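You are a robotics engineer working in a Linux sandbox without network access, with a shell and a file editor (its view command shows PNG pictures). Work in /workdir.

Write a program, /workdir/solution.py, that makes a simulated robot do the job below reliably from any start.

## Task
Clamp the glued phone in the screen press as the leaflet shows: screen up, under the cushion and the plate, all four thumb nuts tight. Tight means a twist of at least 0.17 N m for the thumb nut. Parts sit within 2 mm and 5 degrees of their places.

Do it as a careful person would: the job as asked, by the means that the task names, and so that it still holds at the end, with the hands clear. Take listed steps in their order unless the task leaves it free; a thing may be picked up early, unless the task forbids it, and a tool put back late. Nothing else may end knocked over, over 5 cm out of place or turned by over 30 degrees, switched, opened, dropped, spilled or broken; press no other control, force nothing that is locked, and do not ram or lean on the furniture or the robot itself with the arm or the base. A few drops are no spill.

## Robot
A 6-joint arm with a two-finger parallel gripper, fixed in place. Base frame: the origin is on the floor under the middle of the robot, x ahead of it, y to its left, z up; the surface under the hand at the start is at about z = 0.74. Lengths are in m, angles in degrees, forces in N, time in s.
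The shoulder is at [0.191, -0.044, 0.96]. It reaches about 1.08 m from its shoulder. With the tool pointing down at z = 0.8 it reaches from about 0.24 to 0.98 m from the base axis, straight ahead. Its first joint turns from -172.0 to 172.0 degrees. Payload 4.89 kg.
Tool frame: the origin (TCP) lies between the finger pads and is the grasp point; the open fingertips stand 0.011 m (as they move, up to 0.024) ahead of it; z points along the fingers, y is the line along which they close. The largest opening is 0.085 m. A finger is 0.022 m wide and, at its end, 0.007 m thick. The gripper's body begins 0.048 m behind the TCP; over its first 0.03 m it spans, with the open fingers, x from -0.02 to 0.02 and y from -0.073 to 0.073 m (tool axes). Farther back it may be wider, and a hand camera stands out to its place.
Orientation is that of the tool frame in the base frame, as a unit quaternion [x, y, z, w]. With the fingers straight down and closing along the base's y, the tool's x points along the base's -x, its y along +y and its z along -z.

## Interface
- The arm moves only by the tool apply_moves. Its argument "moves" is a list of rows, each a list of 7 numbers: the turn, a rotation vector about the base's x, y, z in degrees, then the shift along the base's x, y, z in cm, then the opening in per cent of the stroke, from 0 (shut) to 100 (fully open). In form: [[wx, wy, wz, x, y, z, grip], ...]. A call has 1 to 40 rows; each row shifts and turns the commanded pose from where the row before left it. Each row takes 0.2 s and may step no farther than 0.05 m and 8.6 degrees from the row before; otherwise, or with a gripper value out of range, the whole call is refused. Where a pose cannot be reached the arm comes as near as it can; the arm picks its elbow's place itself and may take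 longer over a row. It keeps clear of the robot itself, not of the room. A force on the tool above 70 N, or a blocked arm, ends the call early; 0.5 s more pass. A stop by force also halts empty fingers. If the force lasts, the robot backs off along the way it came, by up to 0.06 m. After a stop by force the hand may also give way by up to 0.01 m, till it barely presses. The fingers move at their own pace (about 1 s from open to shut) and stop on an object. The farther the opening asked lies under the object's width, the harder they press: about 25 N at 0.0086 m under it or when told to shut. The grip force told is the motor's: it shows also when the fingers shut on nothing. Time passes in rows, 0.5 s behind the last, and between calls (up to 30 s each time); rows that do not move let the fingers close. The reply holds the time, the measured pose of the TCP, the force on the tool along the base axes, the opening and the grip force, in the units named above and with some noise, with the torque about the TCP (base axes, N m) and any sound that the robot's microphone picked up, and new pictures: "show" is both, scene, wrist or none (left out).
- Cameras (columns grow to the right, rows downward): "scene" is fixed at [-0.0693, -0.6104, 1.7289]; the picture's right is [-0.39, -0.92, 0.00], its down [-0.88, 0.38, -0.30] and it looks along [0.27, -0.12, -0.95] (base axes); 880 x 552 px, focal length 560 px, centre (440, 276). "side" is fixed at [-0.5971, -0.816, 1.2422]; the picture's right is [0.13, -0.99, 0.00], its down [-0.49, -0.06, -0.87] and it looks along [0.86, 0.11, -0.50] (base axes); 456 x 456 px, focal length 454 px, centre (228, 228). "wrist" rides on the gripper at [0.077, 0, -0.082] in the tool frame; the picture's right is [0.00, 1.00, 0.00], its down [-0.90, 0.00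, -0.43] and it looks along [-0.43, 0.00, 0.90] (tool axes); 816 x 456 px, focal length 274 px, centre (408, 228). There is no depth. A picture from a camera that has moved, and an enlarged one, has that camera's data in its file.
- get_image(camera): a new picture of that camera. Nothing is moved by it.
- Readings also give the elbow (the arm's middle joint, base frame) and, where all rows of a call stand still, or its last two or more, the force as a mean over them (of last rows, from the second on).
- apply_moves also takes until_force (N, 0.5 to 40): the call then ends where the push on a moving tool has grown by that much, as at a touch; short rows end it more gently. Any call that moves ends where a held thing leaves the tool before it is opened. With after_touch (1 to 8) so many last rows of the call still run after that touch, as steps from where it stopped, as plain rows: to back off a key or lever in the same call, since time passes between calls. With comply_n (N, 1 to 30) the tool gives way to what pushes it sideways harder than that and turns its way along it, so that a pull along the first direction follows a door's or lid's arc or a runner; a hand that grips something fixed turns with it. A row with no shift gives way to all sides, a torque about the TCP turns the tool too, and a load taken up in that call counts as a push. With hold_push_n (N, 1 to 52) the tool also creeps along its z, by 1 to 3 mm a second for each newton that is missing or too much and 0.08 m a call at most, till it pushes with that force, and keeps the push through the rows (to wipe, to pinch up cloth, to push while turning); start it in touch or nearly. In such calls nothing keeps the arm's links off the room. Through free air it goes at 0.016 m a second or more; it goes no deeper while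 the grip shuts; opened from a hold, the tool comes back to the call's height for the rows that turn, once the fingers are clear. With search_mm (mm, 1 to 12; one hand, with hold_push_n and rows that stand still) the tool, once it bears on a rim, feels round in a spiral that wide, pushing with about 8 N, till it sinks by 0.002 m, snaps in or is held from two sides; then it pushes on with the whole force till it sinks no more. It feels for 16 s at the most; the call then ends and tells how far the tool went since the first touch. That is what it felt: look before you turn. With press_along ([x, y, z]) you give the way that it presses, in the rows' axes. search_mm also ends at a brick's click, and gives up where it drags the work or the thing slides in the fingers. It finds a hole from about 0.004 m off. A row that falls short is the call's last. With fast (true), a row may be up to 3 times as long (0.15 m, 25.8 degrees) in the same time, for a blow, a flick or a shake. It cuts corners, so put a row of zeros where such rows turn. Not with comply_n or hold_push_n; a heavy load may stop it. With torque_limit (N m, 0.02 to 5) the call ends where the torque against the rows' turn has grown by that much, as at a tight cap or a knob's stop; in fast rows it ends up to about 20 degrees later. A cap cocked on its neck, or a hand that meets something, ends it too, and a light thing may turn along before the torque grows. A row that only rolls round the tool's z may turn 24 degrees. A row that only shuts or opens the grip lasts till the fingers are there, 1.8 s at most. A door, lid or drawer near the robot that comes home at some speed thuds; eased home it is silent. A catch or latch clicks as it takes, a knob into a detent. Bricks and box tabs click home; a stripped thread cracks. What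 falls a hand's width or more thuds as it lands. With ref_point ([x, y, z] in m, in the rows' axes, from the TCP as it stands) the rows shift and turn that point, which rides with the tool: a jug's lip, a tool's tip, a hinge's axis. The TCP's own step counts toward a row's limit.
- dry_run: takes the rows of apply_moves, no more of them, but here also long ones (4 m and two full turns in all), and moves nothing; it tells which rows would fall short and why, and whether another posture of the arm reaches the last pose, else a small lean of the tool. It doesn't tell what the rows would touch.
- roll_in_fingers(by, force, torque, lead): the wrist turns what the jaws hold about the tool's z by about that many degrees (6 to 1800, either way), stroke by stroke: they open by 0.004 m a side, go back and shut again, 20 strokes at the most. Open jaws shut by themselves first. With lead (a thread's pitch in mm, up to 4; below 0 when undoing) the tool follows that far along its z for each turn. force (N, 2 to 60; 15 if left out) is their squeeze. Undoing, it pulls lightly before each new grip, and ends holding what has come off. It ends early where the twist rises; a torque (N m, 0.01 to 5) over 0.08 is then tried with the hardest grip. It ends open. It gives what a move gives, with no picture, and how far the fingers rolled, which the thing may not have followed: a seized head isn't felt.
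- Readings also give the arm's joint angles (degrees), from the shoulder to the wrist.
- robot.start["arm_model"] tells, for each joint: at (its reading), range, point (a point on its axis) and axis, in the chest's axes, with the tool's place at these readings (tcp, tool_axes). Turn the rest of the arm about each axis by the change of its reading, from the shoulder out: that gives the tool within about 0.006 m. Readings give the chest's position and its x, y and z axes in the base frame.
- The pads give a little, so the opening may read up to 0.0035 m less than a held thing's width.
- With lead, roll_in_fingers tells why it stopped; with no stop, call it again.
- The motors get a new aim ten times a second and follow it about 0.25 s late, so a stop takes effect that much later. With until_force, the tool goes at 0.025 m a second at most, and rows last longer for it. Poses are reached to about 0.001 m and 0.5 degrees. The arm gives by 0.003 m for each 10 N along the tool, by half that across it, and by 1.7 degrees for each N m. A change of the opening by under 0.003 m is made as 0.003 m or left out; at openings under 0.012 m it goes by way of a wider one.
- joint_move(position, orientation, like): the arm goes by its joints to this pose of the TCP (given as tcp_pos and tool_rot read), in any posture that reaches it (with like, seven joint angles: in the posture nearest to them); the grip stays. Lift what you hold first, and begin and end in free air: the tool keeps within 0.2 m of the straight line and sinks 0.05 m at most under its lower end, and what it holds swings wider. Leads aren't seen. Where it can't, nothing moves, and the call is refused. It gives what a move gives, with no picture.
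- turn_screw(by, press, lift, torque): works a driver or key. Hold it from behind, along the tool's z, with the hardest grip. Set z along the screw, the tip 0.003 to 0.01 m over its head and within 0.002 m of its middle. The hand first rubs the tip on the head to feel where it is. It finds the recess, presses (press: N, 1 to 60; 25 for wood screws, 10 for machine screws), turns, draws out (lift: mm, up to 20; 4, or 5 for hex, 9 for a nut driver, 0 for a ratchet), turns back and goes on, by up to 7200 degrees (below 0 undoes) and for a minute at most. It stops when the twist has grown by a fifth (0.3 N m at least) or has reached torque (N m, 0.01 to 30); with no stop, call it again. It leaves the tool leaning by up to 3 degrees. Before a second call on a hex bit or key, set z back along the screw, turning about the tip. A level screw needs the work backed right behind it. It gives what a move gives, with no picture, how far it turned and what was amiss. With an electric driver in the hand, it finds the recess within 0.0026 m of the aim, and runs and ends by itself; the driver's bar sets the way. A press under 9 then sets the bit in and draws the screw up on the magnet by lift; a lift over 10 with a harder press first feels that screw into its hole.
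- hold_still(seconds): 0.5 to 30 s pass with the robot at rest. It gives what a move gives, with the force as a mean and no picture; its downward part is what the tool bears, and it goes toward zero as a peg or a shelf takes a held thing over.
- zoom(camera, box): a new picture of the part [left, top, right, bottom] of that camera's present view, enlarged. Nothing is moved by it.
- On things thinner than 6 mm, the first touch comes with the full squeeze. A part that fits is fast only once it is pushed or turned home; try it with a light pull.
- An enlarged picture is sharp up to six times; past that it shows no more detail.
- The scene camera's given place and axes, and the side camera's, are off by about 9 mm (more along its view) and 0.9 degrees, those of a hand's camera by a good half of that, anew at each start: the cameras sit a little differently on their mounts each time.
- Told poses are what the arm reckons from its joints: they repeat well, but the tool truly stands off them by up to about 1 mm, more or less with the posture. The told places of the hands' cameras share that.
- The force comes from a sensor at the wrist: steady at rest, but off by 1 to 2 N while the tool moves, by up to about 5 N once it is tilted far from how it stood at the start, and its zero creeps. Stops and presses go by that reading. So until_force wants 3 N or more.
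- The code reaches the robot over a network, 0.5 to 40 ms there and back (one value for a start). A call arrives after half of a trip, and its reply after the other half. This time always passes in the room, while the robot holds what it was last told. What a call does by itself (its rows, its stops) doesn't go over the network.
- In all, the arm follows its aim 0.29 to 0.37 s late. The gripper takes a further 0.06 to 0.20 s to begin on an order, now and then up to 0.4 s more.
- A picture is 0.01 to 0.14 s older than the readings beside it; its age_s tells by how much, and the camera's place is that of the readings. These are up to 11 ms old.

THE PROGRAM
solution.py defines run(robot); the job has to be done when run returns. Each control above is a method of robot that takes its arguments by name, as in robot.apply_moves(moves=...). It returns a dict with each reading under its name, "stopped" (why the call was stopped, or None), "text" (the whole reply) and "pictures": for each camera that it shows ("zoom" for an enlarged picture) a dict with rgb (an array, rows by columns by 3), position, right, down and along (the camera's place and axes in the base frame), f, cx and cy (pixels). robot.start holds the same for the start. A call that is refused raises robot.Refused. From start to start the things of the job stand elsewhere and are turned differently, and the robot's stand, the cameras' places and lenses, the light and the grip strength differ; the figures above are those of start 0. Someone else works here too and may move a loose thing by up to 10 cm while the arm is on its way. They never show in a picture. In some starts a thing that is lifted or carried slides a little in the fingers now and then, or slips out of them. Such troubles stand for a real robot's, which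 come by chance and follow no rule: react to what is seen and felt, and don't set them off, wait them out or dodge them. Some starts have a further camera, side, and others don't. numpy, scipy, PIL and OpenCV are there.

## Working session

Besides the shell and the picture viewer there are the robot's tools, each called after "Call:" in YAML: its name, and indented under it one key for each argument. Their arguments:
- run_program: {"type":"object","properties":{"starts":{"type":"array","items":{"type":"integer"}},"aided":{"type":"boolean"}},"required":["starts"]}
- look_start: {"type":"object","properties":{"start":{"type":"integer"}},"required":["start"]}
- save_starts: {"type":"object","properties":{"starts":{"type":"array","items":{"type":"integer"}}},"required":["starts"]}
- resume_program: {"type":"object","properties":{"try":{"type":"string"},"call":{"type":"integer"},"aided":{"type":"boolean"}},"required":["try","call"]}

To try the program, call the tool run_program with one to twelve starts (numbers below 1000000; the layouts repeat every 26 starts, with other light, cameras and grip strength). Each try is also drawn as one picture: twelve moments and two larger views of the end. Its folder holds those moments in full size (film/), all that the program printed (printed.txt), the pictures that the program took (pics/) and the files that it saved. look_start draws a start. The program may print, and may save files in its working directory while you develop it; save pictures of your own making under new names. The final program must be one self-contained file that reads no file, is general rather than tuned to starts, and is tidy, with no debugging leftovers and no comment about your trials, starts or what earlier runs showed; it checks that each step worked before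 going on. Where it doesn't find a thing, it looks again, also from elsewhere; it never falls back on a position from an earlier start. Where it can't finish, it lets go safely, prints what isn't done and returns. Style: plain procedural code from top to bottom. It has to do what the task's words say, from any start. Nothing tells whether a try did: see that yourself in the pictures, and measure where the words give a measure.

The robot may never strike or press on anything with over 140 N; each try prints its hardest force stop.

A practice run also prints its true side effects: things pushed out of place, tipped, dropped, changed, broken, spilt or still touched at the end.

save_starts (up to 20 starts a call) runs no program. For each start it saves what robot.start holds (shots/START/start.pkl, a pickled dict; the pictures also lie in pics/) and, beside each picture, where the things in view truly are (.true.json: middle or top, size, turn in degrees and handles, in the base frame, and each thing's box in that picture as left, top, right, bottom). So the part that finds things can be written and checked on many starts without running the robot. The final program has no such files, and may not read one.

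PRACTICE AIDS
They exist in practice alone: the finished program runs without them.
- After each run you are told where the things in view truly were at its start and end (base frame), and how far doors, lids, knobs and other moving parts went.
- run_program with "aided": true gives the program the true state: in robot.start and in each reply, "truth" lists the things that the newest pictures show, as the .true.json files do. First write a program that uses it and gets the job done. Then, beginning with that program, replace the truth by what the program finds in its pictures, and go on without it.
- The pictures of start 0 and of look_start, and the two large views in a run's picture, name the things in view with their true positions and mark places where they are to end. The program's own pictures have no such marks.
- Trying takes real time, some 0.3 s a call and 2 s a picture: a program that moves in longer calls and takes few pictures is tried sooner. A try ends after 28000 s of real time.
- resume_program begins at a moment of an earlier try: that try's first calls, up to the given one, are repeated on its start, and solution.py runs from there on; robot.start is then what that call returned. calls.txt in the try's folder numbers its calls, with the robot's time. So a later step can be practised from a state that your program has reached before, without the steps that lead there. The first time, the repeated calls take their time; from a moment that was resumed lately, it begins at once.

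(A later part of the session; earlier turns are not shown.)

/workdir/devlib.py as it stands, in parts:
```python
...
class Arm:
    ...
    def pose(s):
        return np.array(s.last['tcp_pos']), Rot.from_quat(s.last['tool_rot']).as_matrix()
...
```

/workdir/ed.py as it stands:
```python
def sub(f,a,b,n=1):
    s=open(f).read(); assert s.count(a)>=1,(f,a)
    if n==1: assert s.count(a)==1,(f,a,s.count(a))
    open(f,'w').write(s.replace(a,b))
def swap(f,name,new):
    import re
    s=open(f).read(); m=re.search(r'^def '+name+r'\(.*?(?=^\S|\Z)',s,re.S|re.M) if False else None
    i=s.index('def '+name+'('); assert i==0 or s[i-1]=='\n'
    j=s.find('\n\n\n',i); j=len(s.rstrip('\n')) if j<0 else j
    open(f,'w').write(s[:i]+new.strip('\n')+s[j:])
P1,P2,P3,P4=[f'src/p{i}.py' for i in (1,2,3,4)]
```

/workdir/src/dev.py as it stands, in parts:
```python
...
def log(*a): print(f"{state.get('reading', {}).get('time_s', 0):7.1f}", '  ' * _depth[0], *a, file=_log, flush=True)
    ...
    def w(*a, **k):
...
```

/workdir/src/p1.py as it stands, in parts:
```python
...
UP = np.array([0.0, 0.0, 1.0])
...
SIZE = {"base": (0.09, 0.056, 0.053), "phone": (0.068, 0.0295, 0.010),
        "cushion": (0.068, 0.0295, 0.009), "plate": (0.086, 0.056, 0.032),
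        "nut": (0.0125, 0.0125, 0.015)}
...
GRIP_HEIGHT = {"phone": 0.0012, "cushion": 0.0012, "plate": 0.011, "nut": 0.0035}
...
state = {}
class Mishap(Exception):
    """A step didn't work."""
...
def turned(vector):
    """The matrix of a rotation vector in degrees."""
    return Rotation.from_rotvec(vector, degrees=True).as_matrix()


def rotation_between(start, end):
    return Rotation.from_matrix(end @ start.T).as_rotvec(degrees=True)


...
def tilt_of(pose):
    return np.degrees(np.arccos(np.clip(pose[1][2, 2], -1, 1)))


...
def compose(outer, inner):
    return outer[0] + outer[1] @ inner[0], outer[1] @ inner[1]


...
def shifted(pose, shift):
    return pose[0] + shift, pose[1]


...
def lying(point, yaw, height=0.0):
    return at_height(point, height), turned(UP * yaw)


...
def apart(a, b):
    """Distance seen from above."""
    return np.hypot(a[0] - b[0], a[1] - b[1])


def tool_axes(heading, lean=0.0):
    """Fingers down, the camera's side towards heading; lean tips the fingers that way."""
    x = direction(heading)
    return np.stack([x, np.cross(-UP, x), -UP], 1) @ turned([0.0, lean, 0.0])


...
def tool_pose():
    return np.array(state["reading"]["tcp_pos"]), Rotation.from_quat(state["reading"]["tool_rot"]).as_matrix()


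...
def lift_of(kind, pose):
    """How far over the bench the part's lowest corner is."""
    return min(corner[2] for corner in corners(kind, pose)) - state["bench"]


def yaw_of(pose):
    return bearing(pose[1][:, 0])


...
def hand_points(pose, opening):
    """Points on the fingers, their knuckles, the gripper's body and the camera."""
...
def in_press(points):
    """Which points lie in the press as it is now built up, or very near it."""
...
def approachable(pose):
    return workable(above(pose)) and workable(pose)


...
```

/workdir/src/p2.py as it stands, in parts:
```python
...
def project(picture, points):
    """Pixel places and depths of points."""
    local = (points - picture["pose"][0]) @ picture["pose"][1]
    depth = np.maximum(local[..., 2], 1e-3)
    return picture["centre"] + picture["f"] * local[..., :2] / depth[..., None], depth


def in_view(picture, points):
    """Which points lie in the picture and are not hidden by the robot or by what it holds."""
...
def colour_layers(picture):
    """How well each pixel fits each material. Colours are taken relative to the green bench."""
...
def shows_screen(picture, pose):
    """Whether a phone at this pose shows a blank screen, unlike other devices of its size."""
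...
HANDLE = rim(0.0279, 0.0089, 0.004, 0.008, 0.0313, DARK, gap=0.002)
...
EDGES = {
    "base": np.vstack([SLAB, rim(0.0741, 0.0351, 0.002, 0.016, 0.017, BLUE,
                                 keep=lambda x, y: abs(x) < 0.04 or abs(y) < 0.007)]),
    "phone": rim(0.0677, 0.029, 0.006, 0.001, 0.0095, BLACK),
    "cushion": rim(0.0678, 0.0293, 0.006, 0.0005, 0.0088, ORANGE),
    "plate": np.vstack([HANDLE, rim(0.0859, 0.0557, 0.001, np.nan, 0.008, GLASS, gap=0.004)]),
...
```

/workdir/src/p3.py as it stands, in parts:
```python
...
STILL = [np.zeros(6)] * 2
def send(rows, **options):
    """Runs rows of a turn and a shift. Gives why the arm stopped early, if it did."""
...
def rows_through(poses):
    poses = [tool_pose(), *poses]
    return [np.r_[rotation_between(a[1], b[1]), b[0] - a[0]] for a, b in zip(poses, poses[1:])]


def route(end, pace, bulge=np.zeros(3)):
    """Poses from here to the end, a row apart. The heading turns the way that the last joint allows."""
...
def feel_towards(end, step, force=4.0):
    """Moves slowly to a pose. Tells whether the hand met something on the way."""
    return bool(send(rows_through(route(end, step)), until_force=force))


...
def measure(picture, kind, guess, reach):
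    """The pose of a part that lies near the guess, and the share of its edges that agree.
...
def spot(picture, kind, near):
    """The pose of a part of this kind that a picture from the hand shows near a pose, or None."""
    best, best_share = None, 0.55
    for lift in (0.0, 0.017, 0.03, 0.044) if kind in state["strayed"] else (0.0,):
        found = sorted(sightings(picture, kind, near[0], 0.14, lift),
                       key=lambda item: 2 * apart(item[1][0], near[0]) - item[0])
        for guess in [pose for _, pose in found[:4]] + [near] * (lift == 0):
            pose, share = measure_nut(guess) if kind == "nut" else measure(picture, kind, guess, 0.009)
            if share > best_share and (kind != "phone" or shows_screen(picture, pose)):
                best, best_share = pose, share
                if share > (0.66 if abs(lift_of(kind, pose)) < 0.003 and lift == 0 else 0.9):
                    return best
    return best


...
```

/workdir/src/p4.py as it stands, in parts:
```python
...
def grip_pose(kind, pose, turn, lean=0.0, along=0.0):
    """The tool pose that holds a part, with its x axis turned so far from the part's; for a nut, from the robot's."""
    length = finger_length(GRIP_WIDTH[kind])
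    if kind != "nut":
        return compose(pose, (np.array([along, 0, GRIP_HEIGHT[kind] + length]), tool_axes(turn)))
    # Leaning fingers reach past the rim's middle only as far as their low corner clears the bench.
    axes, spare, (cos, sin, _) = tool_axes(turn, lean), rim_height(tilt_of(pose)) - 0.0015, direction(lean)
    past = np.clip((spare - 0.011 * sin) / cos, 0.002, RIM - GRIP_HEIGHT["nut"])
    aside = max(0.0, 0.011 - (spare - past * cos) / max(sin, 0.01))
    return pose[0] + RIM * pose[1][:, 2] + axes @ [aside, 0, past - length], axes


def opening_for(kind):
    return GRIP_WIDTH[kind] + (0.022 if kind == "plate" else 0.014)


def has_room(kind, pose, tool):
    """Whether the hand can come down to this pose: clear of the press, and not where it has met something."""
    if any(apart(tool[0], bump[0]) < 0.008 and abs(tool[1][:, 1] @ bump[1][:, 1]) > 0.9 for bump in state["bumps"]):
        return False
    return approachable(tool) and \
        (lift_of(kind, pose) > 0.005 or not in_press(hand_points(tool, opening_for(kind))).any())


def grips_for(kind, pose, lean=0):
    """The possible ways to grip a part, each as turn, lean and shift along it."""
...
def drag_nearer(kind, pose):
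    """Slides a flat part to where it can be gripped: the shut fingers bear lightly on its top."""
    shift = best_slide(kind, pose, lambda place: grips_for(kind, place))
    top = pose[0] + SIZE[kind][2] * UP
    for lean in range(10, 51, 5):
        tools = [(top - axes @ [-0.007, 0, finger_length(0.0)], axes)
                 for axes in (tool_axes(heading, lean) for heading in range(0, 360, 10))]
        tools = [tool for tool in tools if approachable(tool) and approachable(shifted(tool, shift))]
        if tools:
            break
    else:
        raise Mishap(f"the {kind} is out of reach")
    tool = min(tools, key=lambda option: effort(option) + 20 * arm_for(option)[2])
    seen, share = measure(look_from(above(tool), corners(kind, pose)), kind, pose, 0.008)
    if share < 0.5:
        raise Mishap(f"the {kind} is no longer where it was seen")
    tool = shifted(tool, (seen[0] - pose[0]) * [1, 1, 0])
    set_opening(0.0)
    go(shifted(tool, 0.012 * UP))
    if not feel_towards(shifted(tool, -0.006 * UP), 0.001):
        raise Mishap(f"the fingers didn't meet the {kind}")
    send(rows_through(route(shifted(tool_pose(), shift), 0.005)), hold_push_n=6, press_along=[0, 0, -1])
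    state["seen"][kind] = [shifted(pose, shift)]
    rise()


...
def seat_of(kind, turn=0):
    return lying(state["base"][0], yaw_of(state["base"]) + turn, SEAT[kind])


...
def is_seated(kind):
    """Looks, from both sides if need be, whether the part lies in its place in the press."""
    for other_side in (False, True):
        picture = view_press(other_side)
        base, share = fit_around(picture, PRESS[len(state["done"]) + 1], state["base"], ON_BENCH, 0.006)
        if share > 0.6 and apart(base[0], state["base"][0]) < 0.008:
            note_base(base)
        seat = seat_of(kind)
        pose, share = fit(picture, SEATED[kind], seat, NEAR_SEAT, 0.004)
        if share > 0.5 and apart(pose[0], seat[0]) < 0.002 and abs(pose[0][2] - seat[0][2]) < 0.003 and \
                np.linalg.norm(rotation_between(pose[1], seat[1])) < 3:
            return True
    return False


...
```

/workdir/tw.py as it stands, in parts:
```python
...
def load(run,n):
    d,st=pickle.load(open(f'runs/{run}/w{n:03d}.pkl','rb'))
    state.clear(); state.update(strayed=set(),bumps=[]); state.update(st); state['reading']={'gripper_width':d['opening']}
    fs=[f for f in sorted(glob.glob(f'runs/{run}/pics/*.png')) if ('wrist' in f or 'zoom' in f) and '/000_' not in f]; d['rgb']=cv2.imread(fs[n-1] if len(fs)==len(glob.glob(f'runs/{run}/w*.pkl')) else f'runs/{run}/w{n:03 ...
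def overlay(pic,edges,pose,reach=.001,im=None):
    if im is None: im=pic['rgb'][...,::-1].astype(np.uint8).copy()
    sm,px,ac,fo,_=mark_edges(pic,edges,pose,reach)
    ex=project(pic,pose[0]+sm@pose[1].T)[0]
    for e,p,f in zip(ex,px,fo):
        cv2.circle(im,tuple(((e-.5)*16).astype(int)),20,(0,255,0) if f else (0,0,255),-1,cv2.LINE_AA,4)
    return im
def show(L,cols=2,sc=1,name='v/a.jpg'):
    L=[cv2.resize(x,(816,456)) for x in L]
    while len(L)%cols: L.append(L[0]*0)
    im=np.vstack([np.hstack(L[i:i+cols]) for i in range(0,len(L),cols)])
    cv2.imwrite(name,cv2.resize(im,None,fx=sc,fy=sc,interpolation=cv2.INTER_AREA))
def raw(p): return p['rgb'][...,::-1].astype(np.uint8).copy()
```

View /workdir/v/a.jpg

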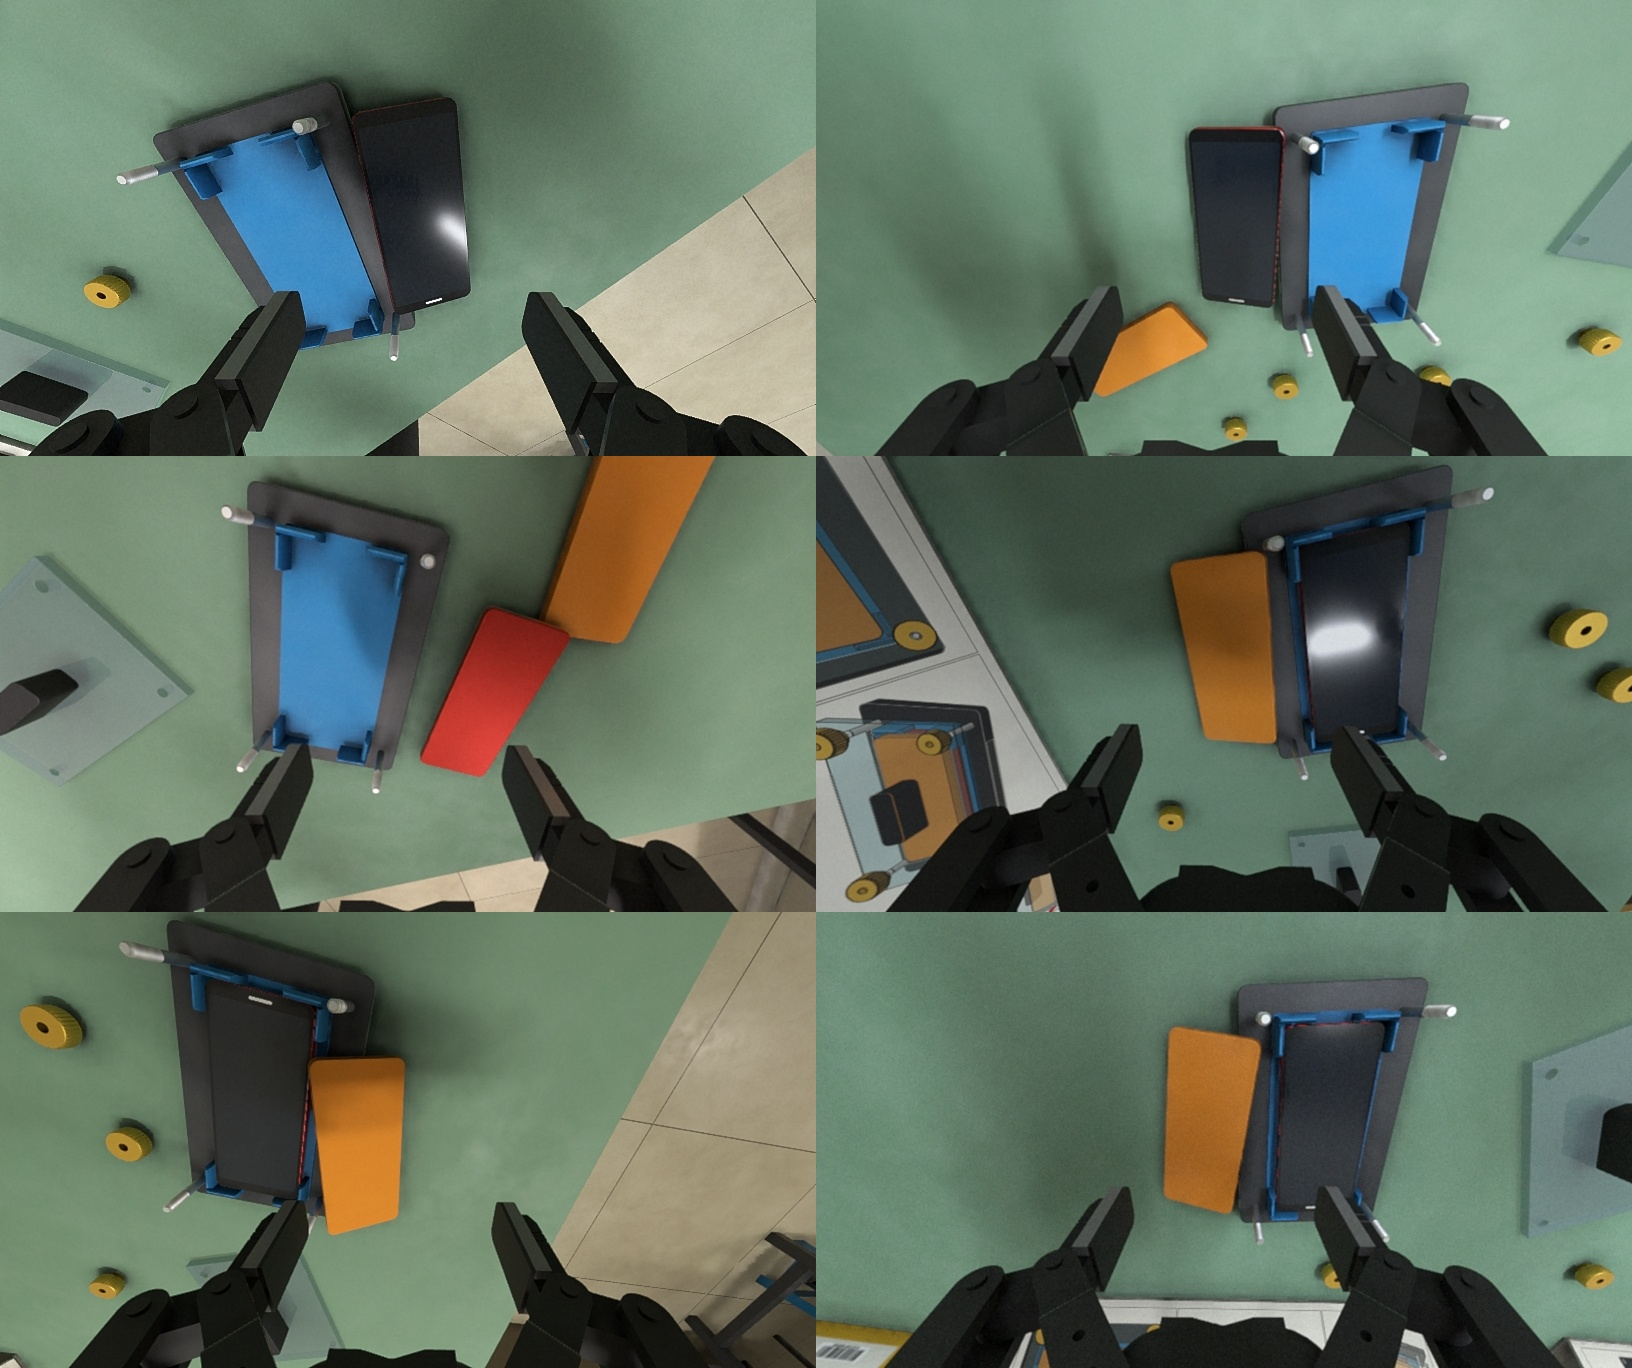

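```bash
cd /workdir && for f in runs/*/log.txt; do if grep -q "slipped" $f; then echo "== $f"; grep -v -E "^ *[0-9.]* *(fit|sightings)" $f | grep -B4 -m12 "slipped" | grep -v "!! \(put_in\|put_nut_on\|fetch\)" | cut -c1-150; fi; done | head -230
```

```text
== runs/008_start6/log.txt
  302.5      go (0.6526,-0.4368,0.8454 y-30.0 t0.0) miss [-0.3 -0.1  0.2] 0.38 1.4s j7 163 cl 0.179
  307.8      go (0.6526,-0.4368,0.7915 y-30.0 t0.0) miss [-0.1 -0.8  0.4] 0.29 5.3s j7 163 cl 0.153
  311.6      go (0.6530,-0.4372,0.7915 y-30.0 t0.0) miss [ 0.4  0.1 -0.1] 0.37 3.8s j7 163 cl 0.152
  314.6      send 12 {'until_force': 4.0} (0.6537,-0.4378,0.7681 y-29.8 t0.1) F [-0.1, -0.1, 0.3] w 0.0396 
  317.7      !! pick Mishap('the nut slipped out of the fingers')
== runs/010_start0/log.txt
  124.0      go (0.0583,-0.8543,0.8447 y-166.6 t81.2) miss [ 0.1 -0.5  0.3] 0.36 1.8s j7 -113 cl 0.115
  125.5      go (0.0583,-0.8543,0.7805 y-166.6 t81.2) miss [-0.   0.1 -0.5] 0.28 1.5s j7 -113 cl 0.126
  128.3      send 10 {'until_force': 4.0} (0.0585,-0.8541,0.7610 y-166.4 t0.3) F [-0.5, -0.4, 1.1] w 0.0724 
  132.2    place cushion
  134.8      !! place Mishap('the cushion slipped out of the fingers')
--
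  198.6      go (0.3760,-0.5234,0.8447 y150.0 t0.0) miss [ 1.  -0.1  0. ] 0.36 1.5s j7 -42 cl 0.112
  200.1      go (0.3760,-0.5234,0.7908 y150.0 t0.0) miss [-0.6 -0.  -0.6] 0.23 1.5s j7 -42 cl 0.127
  203.3      send 12 {'until_force': 4.0} (0.3768,-0.5234,0.7680 y150.0 t0.2) F [0.5, 0.1, 0.2] w 0.0392 
  206.5    start_nut 0
  208.6      !! start_nut Mishap('the nut slipped out of the fingers')
--
  218.3      go (0.3140,-0.5499,0.8447 y165.0 t0.0) miss [ 0.  -0.1  0.5] 0.18 1.9s j7 -63 cl 0.090
  219.8      go (0.3140,-0.5499,0.7908 y165.0 t0.0) miss [-0.1 -0.4 -0.3] 0.17 1.5s j7 -63 cl 0.102
  223.0      send 12 {'until_force': 4.0} (0.3127,-0.5490,0.7675 y165.1 t0.5) F [0.2, 0.5, -0.6] w 0.0392 
  226.2    start_nut 0
  227.7      !! start_nut Mishap('the nut slipped out of the fingers')
--
  447.8      go (0.5135,-0.6445,0.8447 y-30.0 t0.0) miss [-0.4 -0.9 -0.2] 0.21 1.4s j7 145 cl 0.092
  449.3      go (0.5135,-0.6445,0.7908 y-30.0 t0.0) miss [-0.   0.2 -0.7] 0.29 1.5s j7 146 cl 0.068
  452.5      send 12 {'until_force': 4.0} (0.5152,-0.6456,0.7672 y-30.1 t0.3) F [-0.2, 0.5, -0.9] w 0.0388 
  455.7    start_nut 2
  462.8      !! start_nut Mishap('the nut slipped out of the fingers')
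== runs/010_start8/log.txt
  148.4    pick cushion (0.0968,-0.8663,0.7407 y120.4 t0.0) [[0 0 0] [0 0 0.012] [0 0 -0.012] [180 0 0] [180 0 0.012] [180 0 -0.012]]
  150.3      go (0.0968,-0.8663,0.8457 y120.4 t0.0) miss [ 0.1 -0.7  0.4] 0.26 1.9s j7 -37 cl 0.132
  151.7      go (0.0968,-0.8663,0.7815 y120.4 t0.0) miss [ 0.3  0.3 -0.1] 0.11 1.4s j7 -37 cl 0.141
  154.4      send 10 {'until_force': 4.0} (0.0973,-0.8659,0.7609 y120.4 t0.1) F [0.1, -0.3, 0.2] w 0.0725 
  158.3      !! pick Mishap('the cushion slipped out of the fingers')
--
  193.2    pick plate (0.1136,-0.6474,0.7407 y6.7 t0.0) [[0 0 0] [180 0 0]]
  195.0      go (0.1136,-0.6474,0.8457 y-173.3 t0.0) miss [ 0.4  0.1 -0. ] 0.17 1.8s j7 -104 cl 0.032
  196.2      go (0.1136,-0.6474,0.8088 y-173.3 t0.0) miss [-0.1  0.2 -0.3] 0.46 1.2s j7 -104 cl 0.039
  200.3      send 17 {'until_force': 4.0} (0.1135,-0.6474,0.7761 y-173.2 t0.3) F [0.4, -0.3, 0.5] w 0.0403 
  204.3      !! pick Mishap('the plate slipped out of the fingers')
== runs/017_start23/log.txt
   75.7        send 25 {'until_force': 4.0} (0.5795,-0.4207,0.7925 y-138.5 t0.1) F [0.0, -0.5, -1.0] w 0.0585 stopped in row 9: the force on the tool 
   77.6        send 6 {'hold_push_n': 9} (0.5796,-0.4209,0.7851 y-138.6 t0.3) F [-0.9, 0.7, 9.1] w 0.0585 
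   82.9        send 6 {'hold_push_n': 8, 'search_mm': 4} (0.5788,-0.4201,0.7854 y-138.6 t0.7) F [1.4, -1.7, 1.1] w 0.0579 stopped in row 6: it sank an
   82.9      <- False
   84.1      !! place Mishap('the phone slipped out of the fingers')
--
  159.5      go (0.6684,-0.6706,0.8455 y-37.7 t0.0) miss [-0.2  0.1 -0.2] 0.23 2.3s j7 161 cl 0.172
  160.9      go (0.6684,-0.6706,0.7813 y-37.7 t0.0) miss [-0.3 -0.3 -0. ] 0.33 1.4s j7 161 cl 0.140
  163.7      send 10 {'until_force': 4.0} (0.6685,-0.6709,0.7608 y-37.7 t0.5) F [0.0, -1.2, 0.0] w 0.0723 
  167.7    place cushion
  170.8      !! place Mishap('the cushion slipped out of the fingers')
--
  205.8    pick plate (0.4683,-0.1647,0.7405 y54.3 t0.0) [[0 0 0] [180 0 0]]
  208.2      go (0.4683,-0.1647,0.8455 y54.3 t0.0) miss [-0.1  0.1  0.6] 0.17 2.4s j7 86 cl 0.141
  209.5      go (0.4683,-0.1647,0.8086 y54.3 t0.0) miss [ 0.2 -0.  -0.3] 0.37 1.3s j7 86 cl 0.153
  213.6      send 17 {'until_force': 4.0} (0.4689,-0.1651,0.7762 y54.3 t0.1) F [0.2, -0.4, 0.9] w 0.0405 
  216.9      !! pick Mishap('the plate slipped out of the fingers')
--
  223.3    pick plate (0.4682,-0.1652,0.7405 y54.4 t0.0) [[0 0 0] [180 0 0]]
  225.5      go (0.4682,-0.1652,0.8455 y54.4 t0.0) miss [-0.1  0.1 -0.1] 0.26 2.2s j7 86 cl 0.141
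  226.8      go (0.4682,-0.1652,0.8086 y54.4 t0.0) miss [ 0.3  0.1 -0.5] 0.26 1.3s j7 86 cl 0.153
  231.0      send 17 {'until_force': 4.0} (0.4687,-0.1659,0.7766 y54.1 t0.1) F [0.0, -0.5, 0.9] w 0.0405 
  234.3      !! pick Mishap('the plate slipped out of the fingers')
== runs/017_start5/log.txt
  319.9      go (0.6599,-0.1404,0.8447 y0.0 t0.0) miss [ 0.5 -0.3 -0.2] 0.16 1.4s j7 154 cl 0.160
  321.3      go (0.6599,-0.1404,0.7908 y0.0 t0.0) miss [-0.3  0.2  0. ] 0.11 1.4s j7 154 cl 0.133
  324.4      send 12 {'until_force': 4.0} (0.6609,-0.1401,0.7665 y-0.1 t0.0) F [0.2, -0.1, 0.0] w 0.0384 
  327.6    start_nut 1
  329.4      !! start_nut Mishap('the nut slipped out of the fingers')
--
  435.6      go (0.8259,-0.2883,0.8447 y0.0 t0.0) miss [-0.6 -0.4 -0.4] 0.28 1.4s j7 150 cl 0.070
  437.1      go (0.8259,-0.2883,0.7908 y0.0 t0.0) miss [0.2 0.4 0. ] 0.28 1.5s j7 150 cl 0.051
  440.1      send 12 {'until_force': 4.0} (0.8263,-0.2887,0.7672 y-0.3 t0.2) F [0.1, 0.1, -0.2] w 0.0388 
  443.1    start_nut 2
  449.8      !! start_nut Mishap('the nut slipped out of the fingers')
== runs/019_start5/log.txt
  116.6  pick nut (0.8264,-0.2885,0.7397 y1.0 t0.0) [[0 0 0] [15 0 0] [30 0 0] [45 0 0] [60 0 0] [75 0 0]]
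  118.1    go (0.8264,-0.2885,0.8447 y-90.0 t0.0) miss [ 0.5  0.2 -0.2] 0.24 1.5s j7 -120 cl 0.075
  119.5    go (0.8264,-0.2885,0.7908 y-90.0 t0.0) miss [-0.3  0.3 -0.1] 0.24 1.4s j7 -120 cl 0.051
  122.6    send 12 {'until_force': 4.0} (0.8263,-0.2883,0.7668 y-89.9 t0.3) F [-0.7, -0.5, -0.3] w 0.0393 
  125.2    !! pick Mishap('the nut slipped out of the fingers')
  125.2  MISHAP the nut slipped out of the fingers
--
  226.7    go (0.4399,-0.4796,0.8447 y90.0 t0.0) miss [ 0.2 -0.1  0.3] 0.14 8.8s j7 26 cl 0.135
  228.1    go (0.4399,-0.4796,0.7908 y90.0 t0.0) miss [-0.  -0.1 -0.4] 0.14 1.4s j7 26 cl 0.091
  229.8    go (0.4404,-0.4783,0.7908 y90.0 t0.0) miss [ 0.1 -0.5  0. ] 0.14 1.7s j7 26 cl 0.091
  232.8    send 12 {'until_force': 4.0} (0.4407,-0.4781,0.7666 y90.2 t0.4) F [-0.6, -0.3, -0.9] w 0.0388 
  235.7    !! pick Mishap('the nut slipped out of the fingers')
  235.7  MISHAP the nut slipped out of the fingers
== runs/020_start5/log.txt
  117.8  pick nut (0.4592,-0.0863,0.7547 y-177.1 t0.0) [[45 60 0] [60 60 0] [75 60 0] [90 60 0] [105 60 0] [120 60 0]]
  122.2    go (0.4553,-0.1009,0.8447 y75.0 t60.0) miss [-0.3  0.1 -0.6] 0.34 4.4s j7 28 cl 0.130
  123.6    go (0.4553,-0.1009,0.7863 y75.0 t60.0) miss [0.3 0.4 0.4] 0.06 1.4s j7 28 cl 0.086
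  126.7    send 12 {'until_force': 4.0} (0.4557,-0.1022,0.7626 y75.0 t60.0) F [-1.5, 1.7, 0.9] w 0.0396 
  129.9    !! pick Mishap('the nut slipped out of the fingers')
  129.9  MISHAP the nut slipped out of the fingers
--
  333.0    go (0.7242,-0.2564,0.8447 y105.0 t60.0) miss [ 1.2 -0.5 -0.3] 0.26 5.0s j7 18 cl 0.095
  334.4    go (0.7242,-0.2564,0.7863 y105.0 t60.0) miss [-0.5  0.7 -0.4] 0.21 1.4s j7 18 cl 0.065
  337.4    send 12 {'until_force': 4.0} (0.7250,-0.2576,0.7635 y104.9 t60.2) F [-1.2, 1.7, 1.0] w 0.0393 
  340.6  put_down
  344.6    !! put_down Mishap('the nut slipped out of the fingers')
  344.6  MISHAP the nut slipped out of the fingers
== runs/021_start0/log.txt
   52.2    pick phone (-0.1123,-0.7270,0.7396 y150.4 t0.0) [[0 0 -0.012] [180 0 -0.012]]
   58.1      go (-0.1019,-0.7329,0.8446 y150.4 t0.0) miss [ 0.7 -0.2 -1.5] 0.33 5.9s j7 -83 cl 0.013
   59.6      go (-0.1019,-0.7329,0.7811 y150.4 t0.0) miss [0.3 0.4 0.4] 0.14 1.5s j7 -83 cl 0.033
   62.6      send 11 {'until_force': 4.0} (-0.1022,-0.7336,0.7613 y150.6 t0.1) F [-0.3, 0.6, 1.0] w 0.0732 
   66.2      !! pick Mishap('the phone slipped out of the fingers')
== runs/021_start11/log.txt
  136.8      send 10 {'until_force': 4.0} (0.6021,0.0499,0.7616 y84.0 t0.2) F [-0.1, -0.1, 0.5] w 0.0724 
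  140.7    place cushion
  143.3      go (0.8174,0.0250,0.8454 y25.0 t0.0) miss [ 0.5 -0.1 -0.3] 0.41 2.6s j7 146 cl 0.131
  143.3      held (0.0015,-0.0001,0.0215 y-0.0 t0.4) w 0.0568
  145.2      !! place Mishap('the cushion slipped out of the fingers')
--
  191.7    place cushion
  193.0      go (0.8177,0.0254,0.8454 y-155.0 t0.0) miss [ 0.1 -0.3 -0.2] 0.13 1.3s j7 -33 cl 0.131
  193.0      held (-0.0002,-0.0000,0.0223 y0.2 t0.0) w 0.0568
  193.0      lower_onto (0.7668,0.1340,0.7672 y-155.0 t0.0) 0.033
  195.1        !! lower_onto Mishap('the cushion slipped out of the fingers')
  195.1      !! place Mishap('the cushion slipped out of the fingers')
--
  387.1    pick nut (0.8894,-0.0341,0.7404 y-5.9 t0.0) [[0 0 0] [15 0 0] [30 0 0] [45 0 0] [60 0 0] [75 0 0]]
  388.7      go (0.8894,-0.0341,0.8454 y-135.0 t0.0) miss [-0.2 -0.4 -0.3] 0.26 1.6s j7 -57 cl 0.101
  390.1      go (0.8894,-0.0341,0.7915 y-135.0 t0.0) miss [ 0.3  0.7 -0.3] 0.47 1.4s j7 -57 cl 0.074
  393.3      send 12 {'until_force': 4.0} (0.8893,-0.0345,0.7687 y-135.0 t0.2) F [0.1, 0.3, 0.8] w 0.0384 
  396.6      !! pick Mishap('the nut slipped out of the fingers')
--
  404.2    pick nut (0.8487,-0.0082,0.7554 y179.3 t0.0) [[0 0 0] [15 0 0] [30 0 0] [45 0 0] [60 0 0] [75 0 0]]
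  406.5      go (0.8381,-0.0110,0.8454 y-165.0 t0.0) miss [0.  0.2 0.5] 0.39 2.3s j7 -26 cl 0.113
  407.9      go (0.8381,-0.0110,0.7895 y-165.0 t0.0) miss [ 0.4 -0.2 -0.2] 0.57 1.4s j7 -26 cl 0.085
  411.1      send 12 {'until_force': 4.0} (0.8368,-0.0113,0.7665 y-164.8 t0.3) F [0.3, 0.0, 0.6] w 0.0388 
  414.5      !! pick Mishap('the nut slipped out of the fingers')
== runs/021_start14/log.txt
   70.5      go (0.4467,0.1762,0.8451 y158.8 t0.0) miss [ 0.4  0.1 -0.6] 0.33 2.7s j7 27 cl 0.145
   71.9      go (0.4467,0.1762,0.7816 y158.8 t0.0) miss [-0.1  0.1  0.2] 0.33 1.4s j7 27 cl 0.082
   74.8      send 11 {'until_force': 4.0} (0.4464,0.1762,0.7604 y158.5 t0.2) F [-0.4, -0.1, 0.4] w 0.0732 
   78.5    place phone
   80.3      !! place Mishap('the phone slipped out of the fingers')
== runs/021_start20/log.txt
  189.8    pick cushion (0.6588,-0.6810,0.7405 y58.2 t0.0) [[0 0 0] [0 0 0.012] [180 0 0] [180 0 0.012]]
  191.9      go (0.6588,-0.6810,0.8455 y58.2 t0.0) miss [0.1 0.3 0.8] 0.23 2.1s j7 65 cl 0.145
  193.3      go (0.6588,-0.6810,0.7812 y58.2 t0.0) miss [ 0.3  0.2 -0.4] 0.36 1.4s j7 65 cl 0.081
  196.0      send 10 {'until_force': 4.0} (0.6591,-0.6813,0.7619 y58.2 t0.3) F [-0.3, 0.1, 0.6] w 0.072 
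  199.9      !! pick Mishap('the cushion slipped out of the fingers')
--
  220.5      send 10 {'until_force': 4.0} (0.6023,-0.6513,0.7689 y-121.9 t6.0) F [0.4, 0.0, 1.0] w 0.072 
  224.4    place cushion
  227.2      go (0.5865,-0.6478,0.8455 y179.5 t0.0) miss [-0.1 -0.8  0.4] 0.36 2.8s j7 -60 cl 0.145
  227.2      held (0.0000,-0.0001,0.0217 y0.3 t1.6) w 0.0568
  229.3      !! place Mishap('the cushion slipped out of the fingers')
--
  558.0      go (0.6032,-0.4119,0.8455 y-135.0 t60.0) miss [1.  0.  0.2] 0.48 4.5s j7 -64 cl 0.087
  559.4      go (0.6032,-0.4119,0.7871 y-135.0 t60.0) miss [-0.4 -0.1  0.4] 0.25 1.4s j7 -64 cl 0.058
  562.5      send 12 {'until_force': 4.0} (0.6039,-0.4114,0.7637 y-135.2 t59.9) F [-2.0, 1.6, 0.4] w 0.0396 
  565.8    put_down
  569.7      !! put_down Mishap('the nut slipped out of the fingers')
--
  579.4      go (0.7589,-0.1956,0.8455 y-165.0 t0.0) miss [-0.3 -0.6 -0.1] 0.26 1.7s j7 -41 cl 0.062
  580.8      go (0.7589,-0.1956,0.7916 y-165.0 t0.0) miss [0.5 0.3 0.2] 0.13 1.4s j7 -41 cl 0.035
  583.9      send 12 {'until_force': 4.0} (0.7596,-0.1954,0.7678 y-164.9 t0.1) F [0.5, 0.7, 0.9] w 0.0384 
  587.2    start_nut 0
  588.8      !! start_nut Mishap('the nut slipped out of the fingers')
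--
  678.5    pick nut (0.4518,-0.4144,0.7405 y2.1 t0.0) [[0 0 0] [15 0 0] [30 0 0] [45 0 0] [60 0 0] [75 0 0]]
  680.7      go (0.4518,-0.4144,0.8455 y-105.0 t0.0) miss [-0.2 -0.4  0.1] 0.2 2.2s j7 -135 cl 0.134
  682.2      go (0.4518,-0.4144,0.7916 y-105.0 t0.0) miss [-0.6  0.  -0.2] 0.43 1.5s j7 -135 cl 0.091
  685.3      send 12 {'until_force': 4.0} (0.4520,-0.4142,0.7681 y-104.6 t0.3) F [0.5, 0.8, 0.4] w 0.0392 
  688.2      !! pick Mishap('the nut slipped out of the fingers')
== runs/021_start6/log.txt
  340.7    pick phone (0.4851,-0.4034,0.7516 y147.0 t10.5) [[0 0 0] [0 0 0.012] [0 0 -0.012] [180 0 0] [180 0 0.012] [180 0 -0.012]]
  346.7      go (0.4869,-0.4001,0.8453 y-33.0 t10.5) miss [0.3 0.3 0.8] 0.37 6.0s j7 161 cl 0.144
  348.1      go (0.4869,-0.4001,0.7927 y-33.0 t10.5) miss [ 0.3 -0.  -0.4] 0.17 1.4s j7 160 cl 0.092
  351.4      send 11 {'until_force': 4.0} (0.4871,-0.4000,0.7713 y-32.9 t10.5) F [-0.4, -0.6, 0.6] w 0.0728 
  354.8      !! pick Mishap('the phone slipped out of the fingers')
--
  560.0      go (0.4173,-0.4842,0.8453 y-52.0 t1.0) miss [-0.3  0.1 -0.1] 0.1 2.4s j7 166 cl 0.126
  561.2      go (0.4173,-0.4842,0.8140 y-52.0 t1.0) miss [-0.3  0.3 -0.5] 0.1 1.2s j7 166 cl 0.114
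  564.0      send 10 {'until_force': 4.0} (0.4188,-0.4843,0.7945 y-51.9 t1.0) F [0.1, -0.3, 0.9] w 0.0721 
  567.3    place cushion
  569.1      !! place Mishap('the cushion slipped out of the fingers')
== runs/021_start7/log.txt
  101.8    pick phone (0.6876,-0.3232,0.7396 y14.1 t0.0) [[0 0 0] [0 0 0.012] [180 0 0] [180 0 0.012]]
  103.8      go (0.6876,-0.3232,0.8446 y14.1 t0.0) miss [-0.2  0.1  0.8] 0.17 2.0s j7 128 cl 0.093
  105.2      go (0.6876,-0.3232,0.7812 y14.1 t0.0) miss [-0.   0.1 -0.5] 0.17 1.4s j7 128 cl 0.062
  108.2      send 11 {'until_force': 4.0} (0.6879,-0.3224,0.7613 y14.3 t0.1) F [0.0, 0.0, -0.2] w 0.0732 
  112.1      !! pick Mishap('the phone slipped out of the fingers')
--
  986.5      go (0.6449,-0.2142,0.7862 y-105.0 t60.0) miss [-0.1  0.2 -0. ] 0.3 1.5s j7 -86 cl 0.086
  989.6      send 12 {'until_force': 4.0} (0.6449,-0.2138,0.7624 y-105.2 t59.5) F [1.6, -1.4, -2.0] w 0.0389 
  992.9    put_down
  997.1      go (0.5559,-0.2455,0.8446 y-105.2 t30.0) miss [-0.4  0.   0.3] 0.38 4.2s j7 -130 cl 0.096
  999.1      !! put_down Mishap('the nut slipped out of the fingers')
--
 1066.1      go (0.4400,-0.3253,0.8446 y-120.0 t0.0) miss [ 0.8 -0.5 -0.1] 0.27 1.6s j7 -116 cl 0.128
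 1067.6      go (0.4400,-0.3253,0.7907 y-120.0 t0.0) miss [-0.6  0.1 -0.1] 0.44 1.5s j7 -116 cl 0.091
 1070.7      send 12 {'until_force': 4.0} (0.4403,-0.3250,0.7680 y-119.7 t0.3) F [0.4, 0.3, -1.1] w 0.0391 
 1074.0    start_nut 0
 1075.4      !! start_nut Mishap('the nut slipped out of the fingers')
```

```bash
cd /workdir && ls runs/021_start16 | grep -v '^w[0-9]'; ls runs/021_start16/pics | head -8; cat runs/021_start16/printed.txt | tail -20; cat t25.py | head -40
```

```text
calls.txt
film
film.png
log.txt
pics
printed.txt
solution.py
000_scene.json
000_scene.png
000_side.json
000_side.png
000_wrist.json
000_wrist.png
001_scene.json
001_scene.png
Mishap: forced drop of the phone.
Mishap: forced drop of the cushion.
Mishap: forced drop of the plate.
Mishap: the plate doesn't lie right in the press.
Mishap: the base can't be found.
Mishap: the base can't be found.
Mishap: the base can't be found.
Mishap: the base can't be found.
Mishap: the base can't be found.
Mishap: the base can't be found.
Mishap: the base can't be found.
Mishap: the base can't be found.
Giving up: it failed ten times.
Not done: plate, nuts put on, nuts tightened.
sim 666s real 1159s pics 83
exec(open('tw.py').read())
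for run,ns,g in (('017_start5',(45,),(0.4635,-0.5217)),('017_start5',(51,52),(0.6866,-0.3632)),('017_start5',(61,62),(0.5809,-0.668)),('017_start16',(64,65),(0.5077,-0.5063))):
  for n in ns:
    pic=load(run,n); out=[]
    for st in (set(),{'nut'}):
        state['strayed']=st; t=time.time()
        out.append([round(float(measure(pic,'nut',tipped(lying(g,h),tl),.004)[1]),2) for tl,h in [(0,0),(180,0)]+[(90,h) for h in range(0,360,30)]])
    print(run,n,*out,round(time.time()-t,1),sep='\n   ')
```

```bash
cd /workdir && cp -r src src_bak_2000 && cat > t27.py <<'E'
exec(open('tw.py').read())
def f(x): return f"({x[0][0]:.4f},{x[0][1]:.4f},{x[0][2]:.4f} y{yaw_of(x):.1f} t{tilt_of(x):.1f})"
cases=[(16,22,'cushion',(0.4468,-0.5777),94.5),(25,23,'cushion',(0.556,0.375),90),(25,24,'cushion',(0.556,0.375),90),(10,28,'cushion',(0.8292,0.0852),-170.5),(10,30,'cushion',(0.811,0.122),7),(10,32,'cushion',(0.811,0.122),7),(10,34,'cushion',(0.811,0.122),7),
(3,12,'phone',(0.4165,-0.5853),130.7),(14,19,'phone',(0.4656,0.2998),0),(14,21,'phone',(0.4458,0.2635),0),(9,27,'cushion',(0.8254,0.1167),122),(7,29,'cushion',(0.6246,-0.5218),7.5),(13,12,'phone',(0.5559,-0.5138),160.5)]
ims=[]
for s,n,kind,g,yaw in cases:
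    pic=load(f'021_start{s}',n); t=time.time()
    p=spot(pic,kind,lying(g,yaw))
    if p is None: print(s,n,None); ims.append(raw(pic)); continue
    sh=measure(pic,kind,p,0.004)
    print(s,n,f(p),'lift %.4f'%lift_of(kind,p),f(sh[0]),round(sh[1],2),round(time.time()-t,1)); ims.append(overlay(pic,EDGES[kind],p))
show(ims[:12],3,0.75)
E
python3 t27.py
```

```text
16 22 (0.4548,-0.5735,0.7589 y85.6 t37.3) lift 0.0006 (0.4548,-0.5735,0.7588 y85.6 t37.3) 0.9 1.4
25 23 (0.5552,0.3660,0.7672 y103.2 t29.6) lift -0.0083 (0.5577,0.3674,0.7737 y102.8 t31.0) 1.0 5.7
25 24 (0.5575,0.3675,0.7735 y102.8 t30.8) lift -0.0023 (0.5575,0.3675,0.7735 y102.9 t30.8) 0.99 1.3
10 28 (0.8447,0.0552,0.7530 y7.3 t23.1) lift -0.0016 (0.8447,0.0552,0.7530 y7.3 t23.1) 0.98 1.2
10 30 (0.8449,0.0559,0.7536 y7.0 t24.5) lift -0.0017 (0.8449,0.0559,0.7536 y7.0 t24.5) 0.97 1.1
10 32 (0.8454,0.0570,0.7503 y5.2 t15.9) lift -0.0025 (0.8454,0.0570,0.7503 y5.1 t15.9) 0.99 1.1
10 34 (0.8446,0.0569,0.7506 y5.1 t16.3) lift -0.0021 (0.8446,0.0569,0.7506 y5.0 t16.3) 0.98 1.1
3 12 (0.4156,-0.5907,0.7498 y139.2 t13.8) lift 0.0006 (0.4156,-0.5907,0.7498 y139.2 t13.8) 0.82 1.2
14 19 (0.4684,0.3136,0.7473 y1.7 t12.5) lift -0.0010 (0.4684,0.3136,0.7473 y1.7 t12.5) 0.85 0.9
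14 21 (0.4640,0.3083,0.7578 y3.1 t14.8) lift 0.0025 (0.4640,0.3083,0.7578 y3.1 t14.8) 0.8 1.4
9 27 (0.8295,0.1135,0.7476 y130.5 t14.8) lift -0.0006 (0.8295,0.1135,0.7476 y130.5 t14.8) 0.98 1.1
7 29 (0.6249,-0.5352,0.7480 y0.2 t12.8) lift -0.0004 (0.6249,-0.5352,0.7480 y0.2 t12.8) 1.0 1.1
13 12 None
```

```bash
cd /workdir && cat > e40.py <<'E'
exec(open('ed.py').read())
swap(P2,'shows_screen','''
def has_own_colour(picture, kind, pose):
    """Whether the picture shows a part's top at this pose: a plain orange cushion, a blank screen or a dark handle."""
    halves = np.abs(HANDLE[:, :2]).max(0) if kind == "plate" else SIZE[kind][:2]
    x, y = np.meshgrid(*[np.linspace(-0.85, 0.85, 20) * half for half in halves])
    points = pose[0] + np.stack([x, y, np.full_like(x, SIZE[kind][2])], -1) @ pose[1].T
    columns, rows = project(picture, points[in_view(picture, points)])[0].astype(int).T
    blue, bench, yellow = (colour_layers(picture)[name][rows, columns].sum() for name in ("blue", "bench", "yellow"))
    return yellow > 0.8 * len(rows) if kind == "cushion" else blue + bench + yellow < 0.08 * len(rows)
''')
sub(P3,'(kind != "phone" or shows_screen(picture, pose))','(kind in ("base", "nut") or has_own_colour(picture, kind, pose))')
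sub(P4,'''                np.linalg.norm(rotation_between(pose[1], seat[1])) < 3:
''','''                np.linalg.norm(rotation_between(pose[1], seat[1])) < 3 and has_own_colour(picture, kind, seat):
''')
sub(P4,'''        return compose(pose, (np.array([along, 0, GRIP_HEIGHT[kind] + length]), tool_axes(turn)))
''','''        # At a part that lies aslant, the low finger's outer corner has to clear the bench.
        height = GRIP_HEIGHT[kind] + 0.007 * abs(pose[1][2, 1] / pose[1][2, 2])
        return compose(pose, (np.array([along, 0, height + length]), tool_axes(turn)))
''')
swap(P4,'has_room','''
def has_room(kind, pose, tool):
    """Whether the hand can come down to this pose: clear of the press, and not where it has met something.
    At a part that rests on the press, it has to feel its way over the last stretch."""
    if any(apart(tool[0], bump[0]) < 0.008 and abs(tool[1][:, 1] @ bump[1][:, 1]) > 0.9 for bump in state["bumps"]):
        return False
    resting = lift_of(kind, pose) > 0.005 or 5 < tilt_of(pose) < 45
    return approachable(tool) and not in_press(hand_points(tool, opening_for(kind)) + resting * 0.025 * UP).any()
''')
sub(P4,'top = pose[0] + SIZE[kind][2] * UP','top = pose[0] + SIZE[kind][2] * pose[1][:, 2]')
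sub(P4,'feel_towards(shifted(tool, -0.006 * UP), 0.001):\n        raise Mishap(f"the fingers didn\'t meet the {kind}")\n    send(rows_through(route(shifted(tool_pose(), shift), 0.005)), hold_push_n=6','feel_towards(shifted(tool, -0.012 * UP), 0.001):\n        raise Mishap(f"the fingers didn\'t meet the {kind}")\n    send(STILL + rows_through(route(shifted(tool_pose(), shift), 0.004)), hold_push_n=6')
E
python3 e40.py && cat > t28.py <<'E'
exec(open('tw.py').read())
import re,os
def vals(picture,kind,pose):
    halves = np.abs(HANDLE[:, :2]).max(0) if kind == "plate" else SIZE[kind][:2]
    x, y = np.meshgrid(*[np.linspace(-0.85, 0.85, 20) * half for half in halves])
    points = pose[0] + np.stack([x, y, np.full_like(x, SIZE[kind][2])], -1) @ pose[1].T
    columns, rows = project(picture, points[in_view(picture, points)])[0].astype(int).T
    return [round(float(colour_layers(picture)[name][rows, columns].mean()),2) for name in ("blue", "bench", "yellow")],len(rows)
from multiprocessing import Pool
def one(d):
    out=[]; L=open(f'runs/{d}/log.txt').read().split('\n'); kind=None; seen=0
    for i,l in enumerate(L):
        m=re.search(r'spot pic(\d+) (phone|cushion|plate) .*-> \((.*),(.*),(.*) y(.*) t(.*)\)',l)
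        if m and float(m[7])<1 and seen<12:
            seen+=1; pic=load(d,int(m[1])); pose=(np.array([float(m[k]) for k in (3,4,5)]),turned(UP*float(m[6])))
            out.append((d,'spot',m[1],m[2],has_own_colour(pic,m[2],pose),vals(pic,m[2],pose)))
        m=re.search(r'is_seated (\w+)',l)
        if m and '!!' not in l: kind=m[1]
        if kind and '<- True' in l:
            n=int(re.search(r'fit w(\d+)',L[i-1])[1]); pic=load(d,n)
            out.append((d,'seat',n,kind,has_own_colour(pic,kind,seat_of(kind)),vals(pic,kind,seat_of(kind)))); kind=None
        if '<- False' in l: kind=None
    return out
ds=[d for d in sorted(os.listdir('runs')) if d[:3] in('017','021')]
R=sum(Pool(4).map(one,ds),[])
for r in R:
    v=r[5][0]
    if not r[4] or (r[3]=='cushion' and v[2]<.95) or (r[3]!='cushion' and sum(v)>.02): print(r)
print(len(R))
E
nproc; python3 t28.py
```

```text
2
('017_start17', 'seat', 9, 'phone', np.True_, ([0.03, 0.0, 0.0], 400))
('021_start16', 'seat', 22, 'cushion', np.False_, ([0.0, 0.0, 0.0], 400))
('021_start25', 'seat', 24, 'cushion', np.False_, ([0.0, 0.0, 0.0], 400))
138
```

```bash
cd /workdir && cat > t29.py <<'E'
exec(open('tw.py').read())
pic=load('017_start17',9); L=colour_layers(pic)
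show([raw(pic),np.dstack([L['blue']*255,L['bench']*255,L['yellow']*255]).astype(np.uint8)])
pose=seat_of('phone')
x, y = np.meshgrid(*[np.linspace(-0.85, 0.85, 20) * half for half in SIZE['phone'][:2]])
points = pose[0] + np.stack([x, y, np.full_like(x, .01)], -1) @ pose[1].T
c,r=project(pic,points.reshape(-1,3))[0].astype(int).T
print(pic['rgb'][r,c].mean(0), pic['rgb'][r,c][L['blue'][r,c]>.2][:5])
E
python3 t29.py
```

```text
[30.9375 33.36   34.75  ] [[22. 39. 50.]
 [20. 40. 52.]
 [16. 35. 49.]
 [17. 37. 51.]
 [21. 47. 64.]]
```

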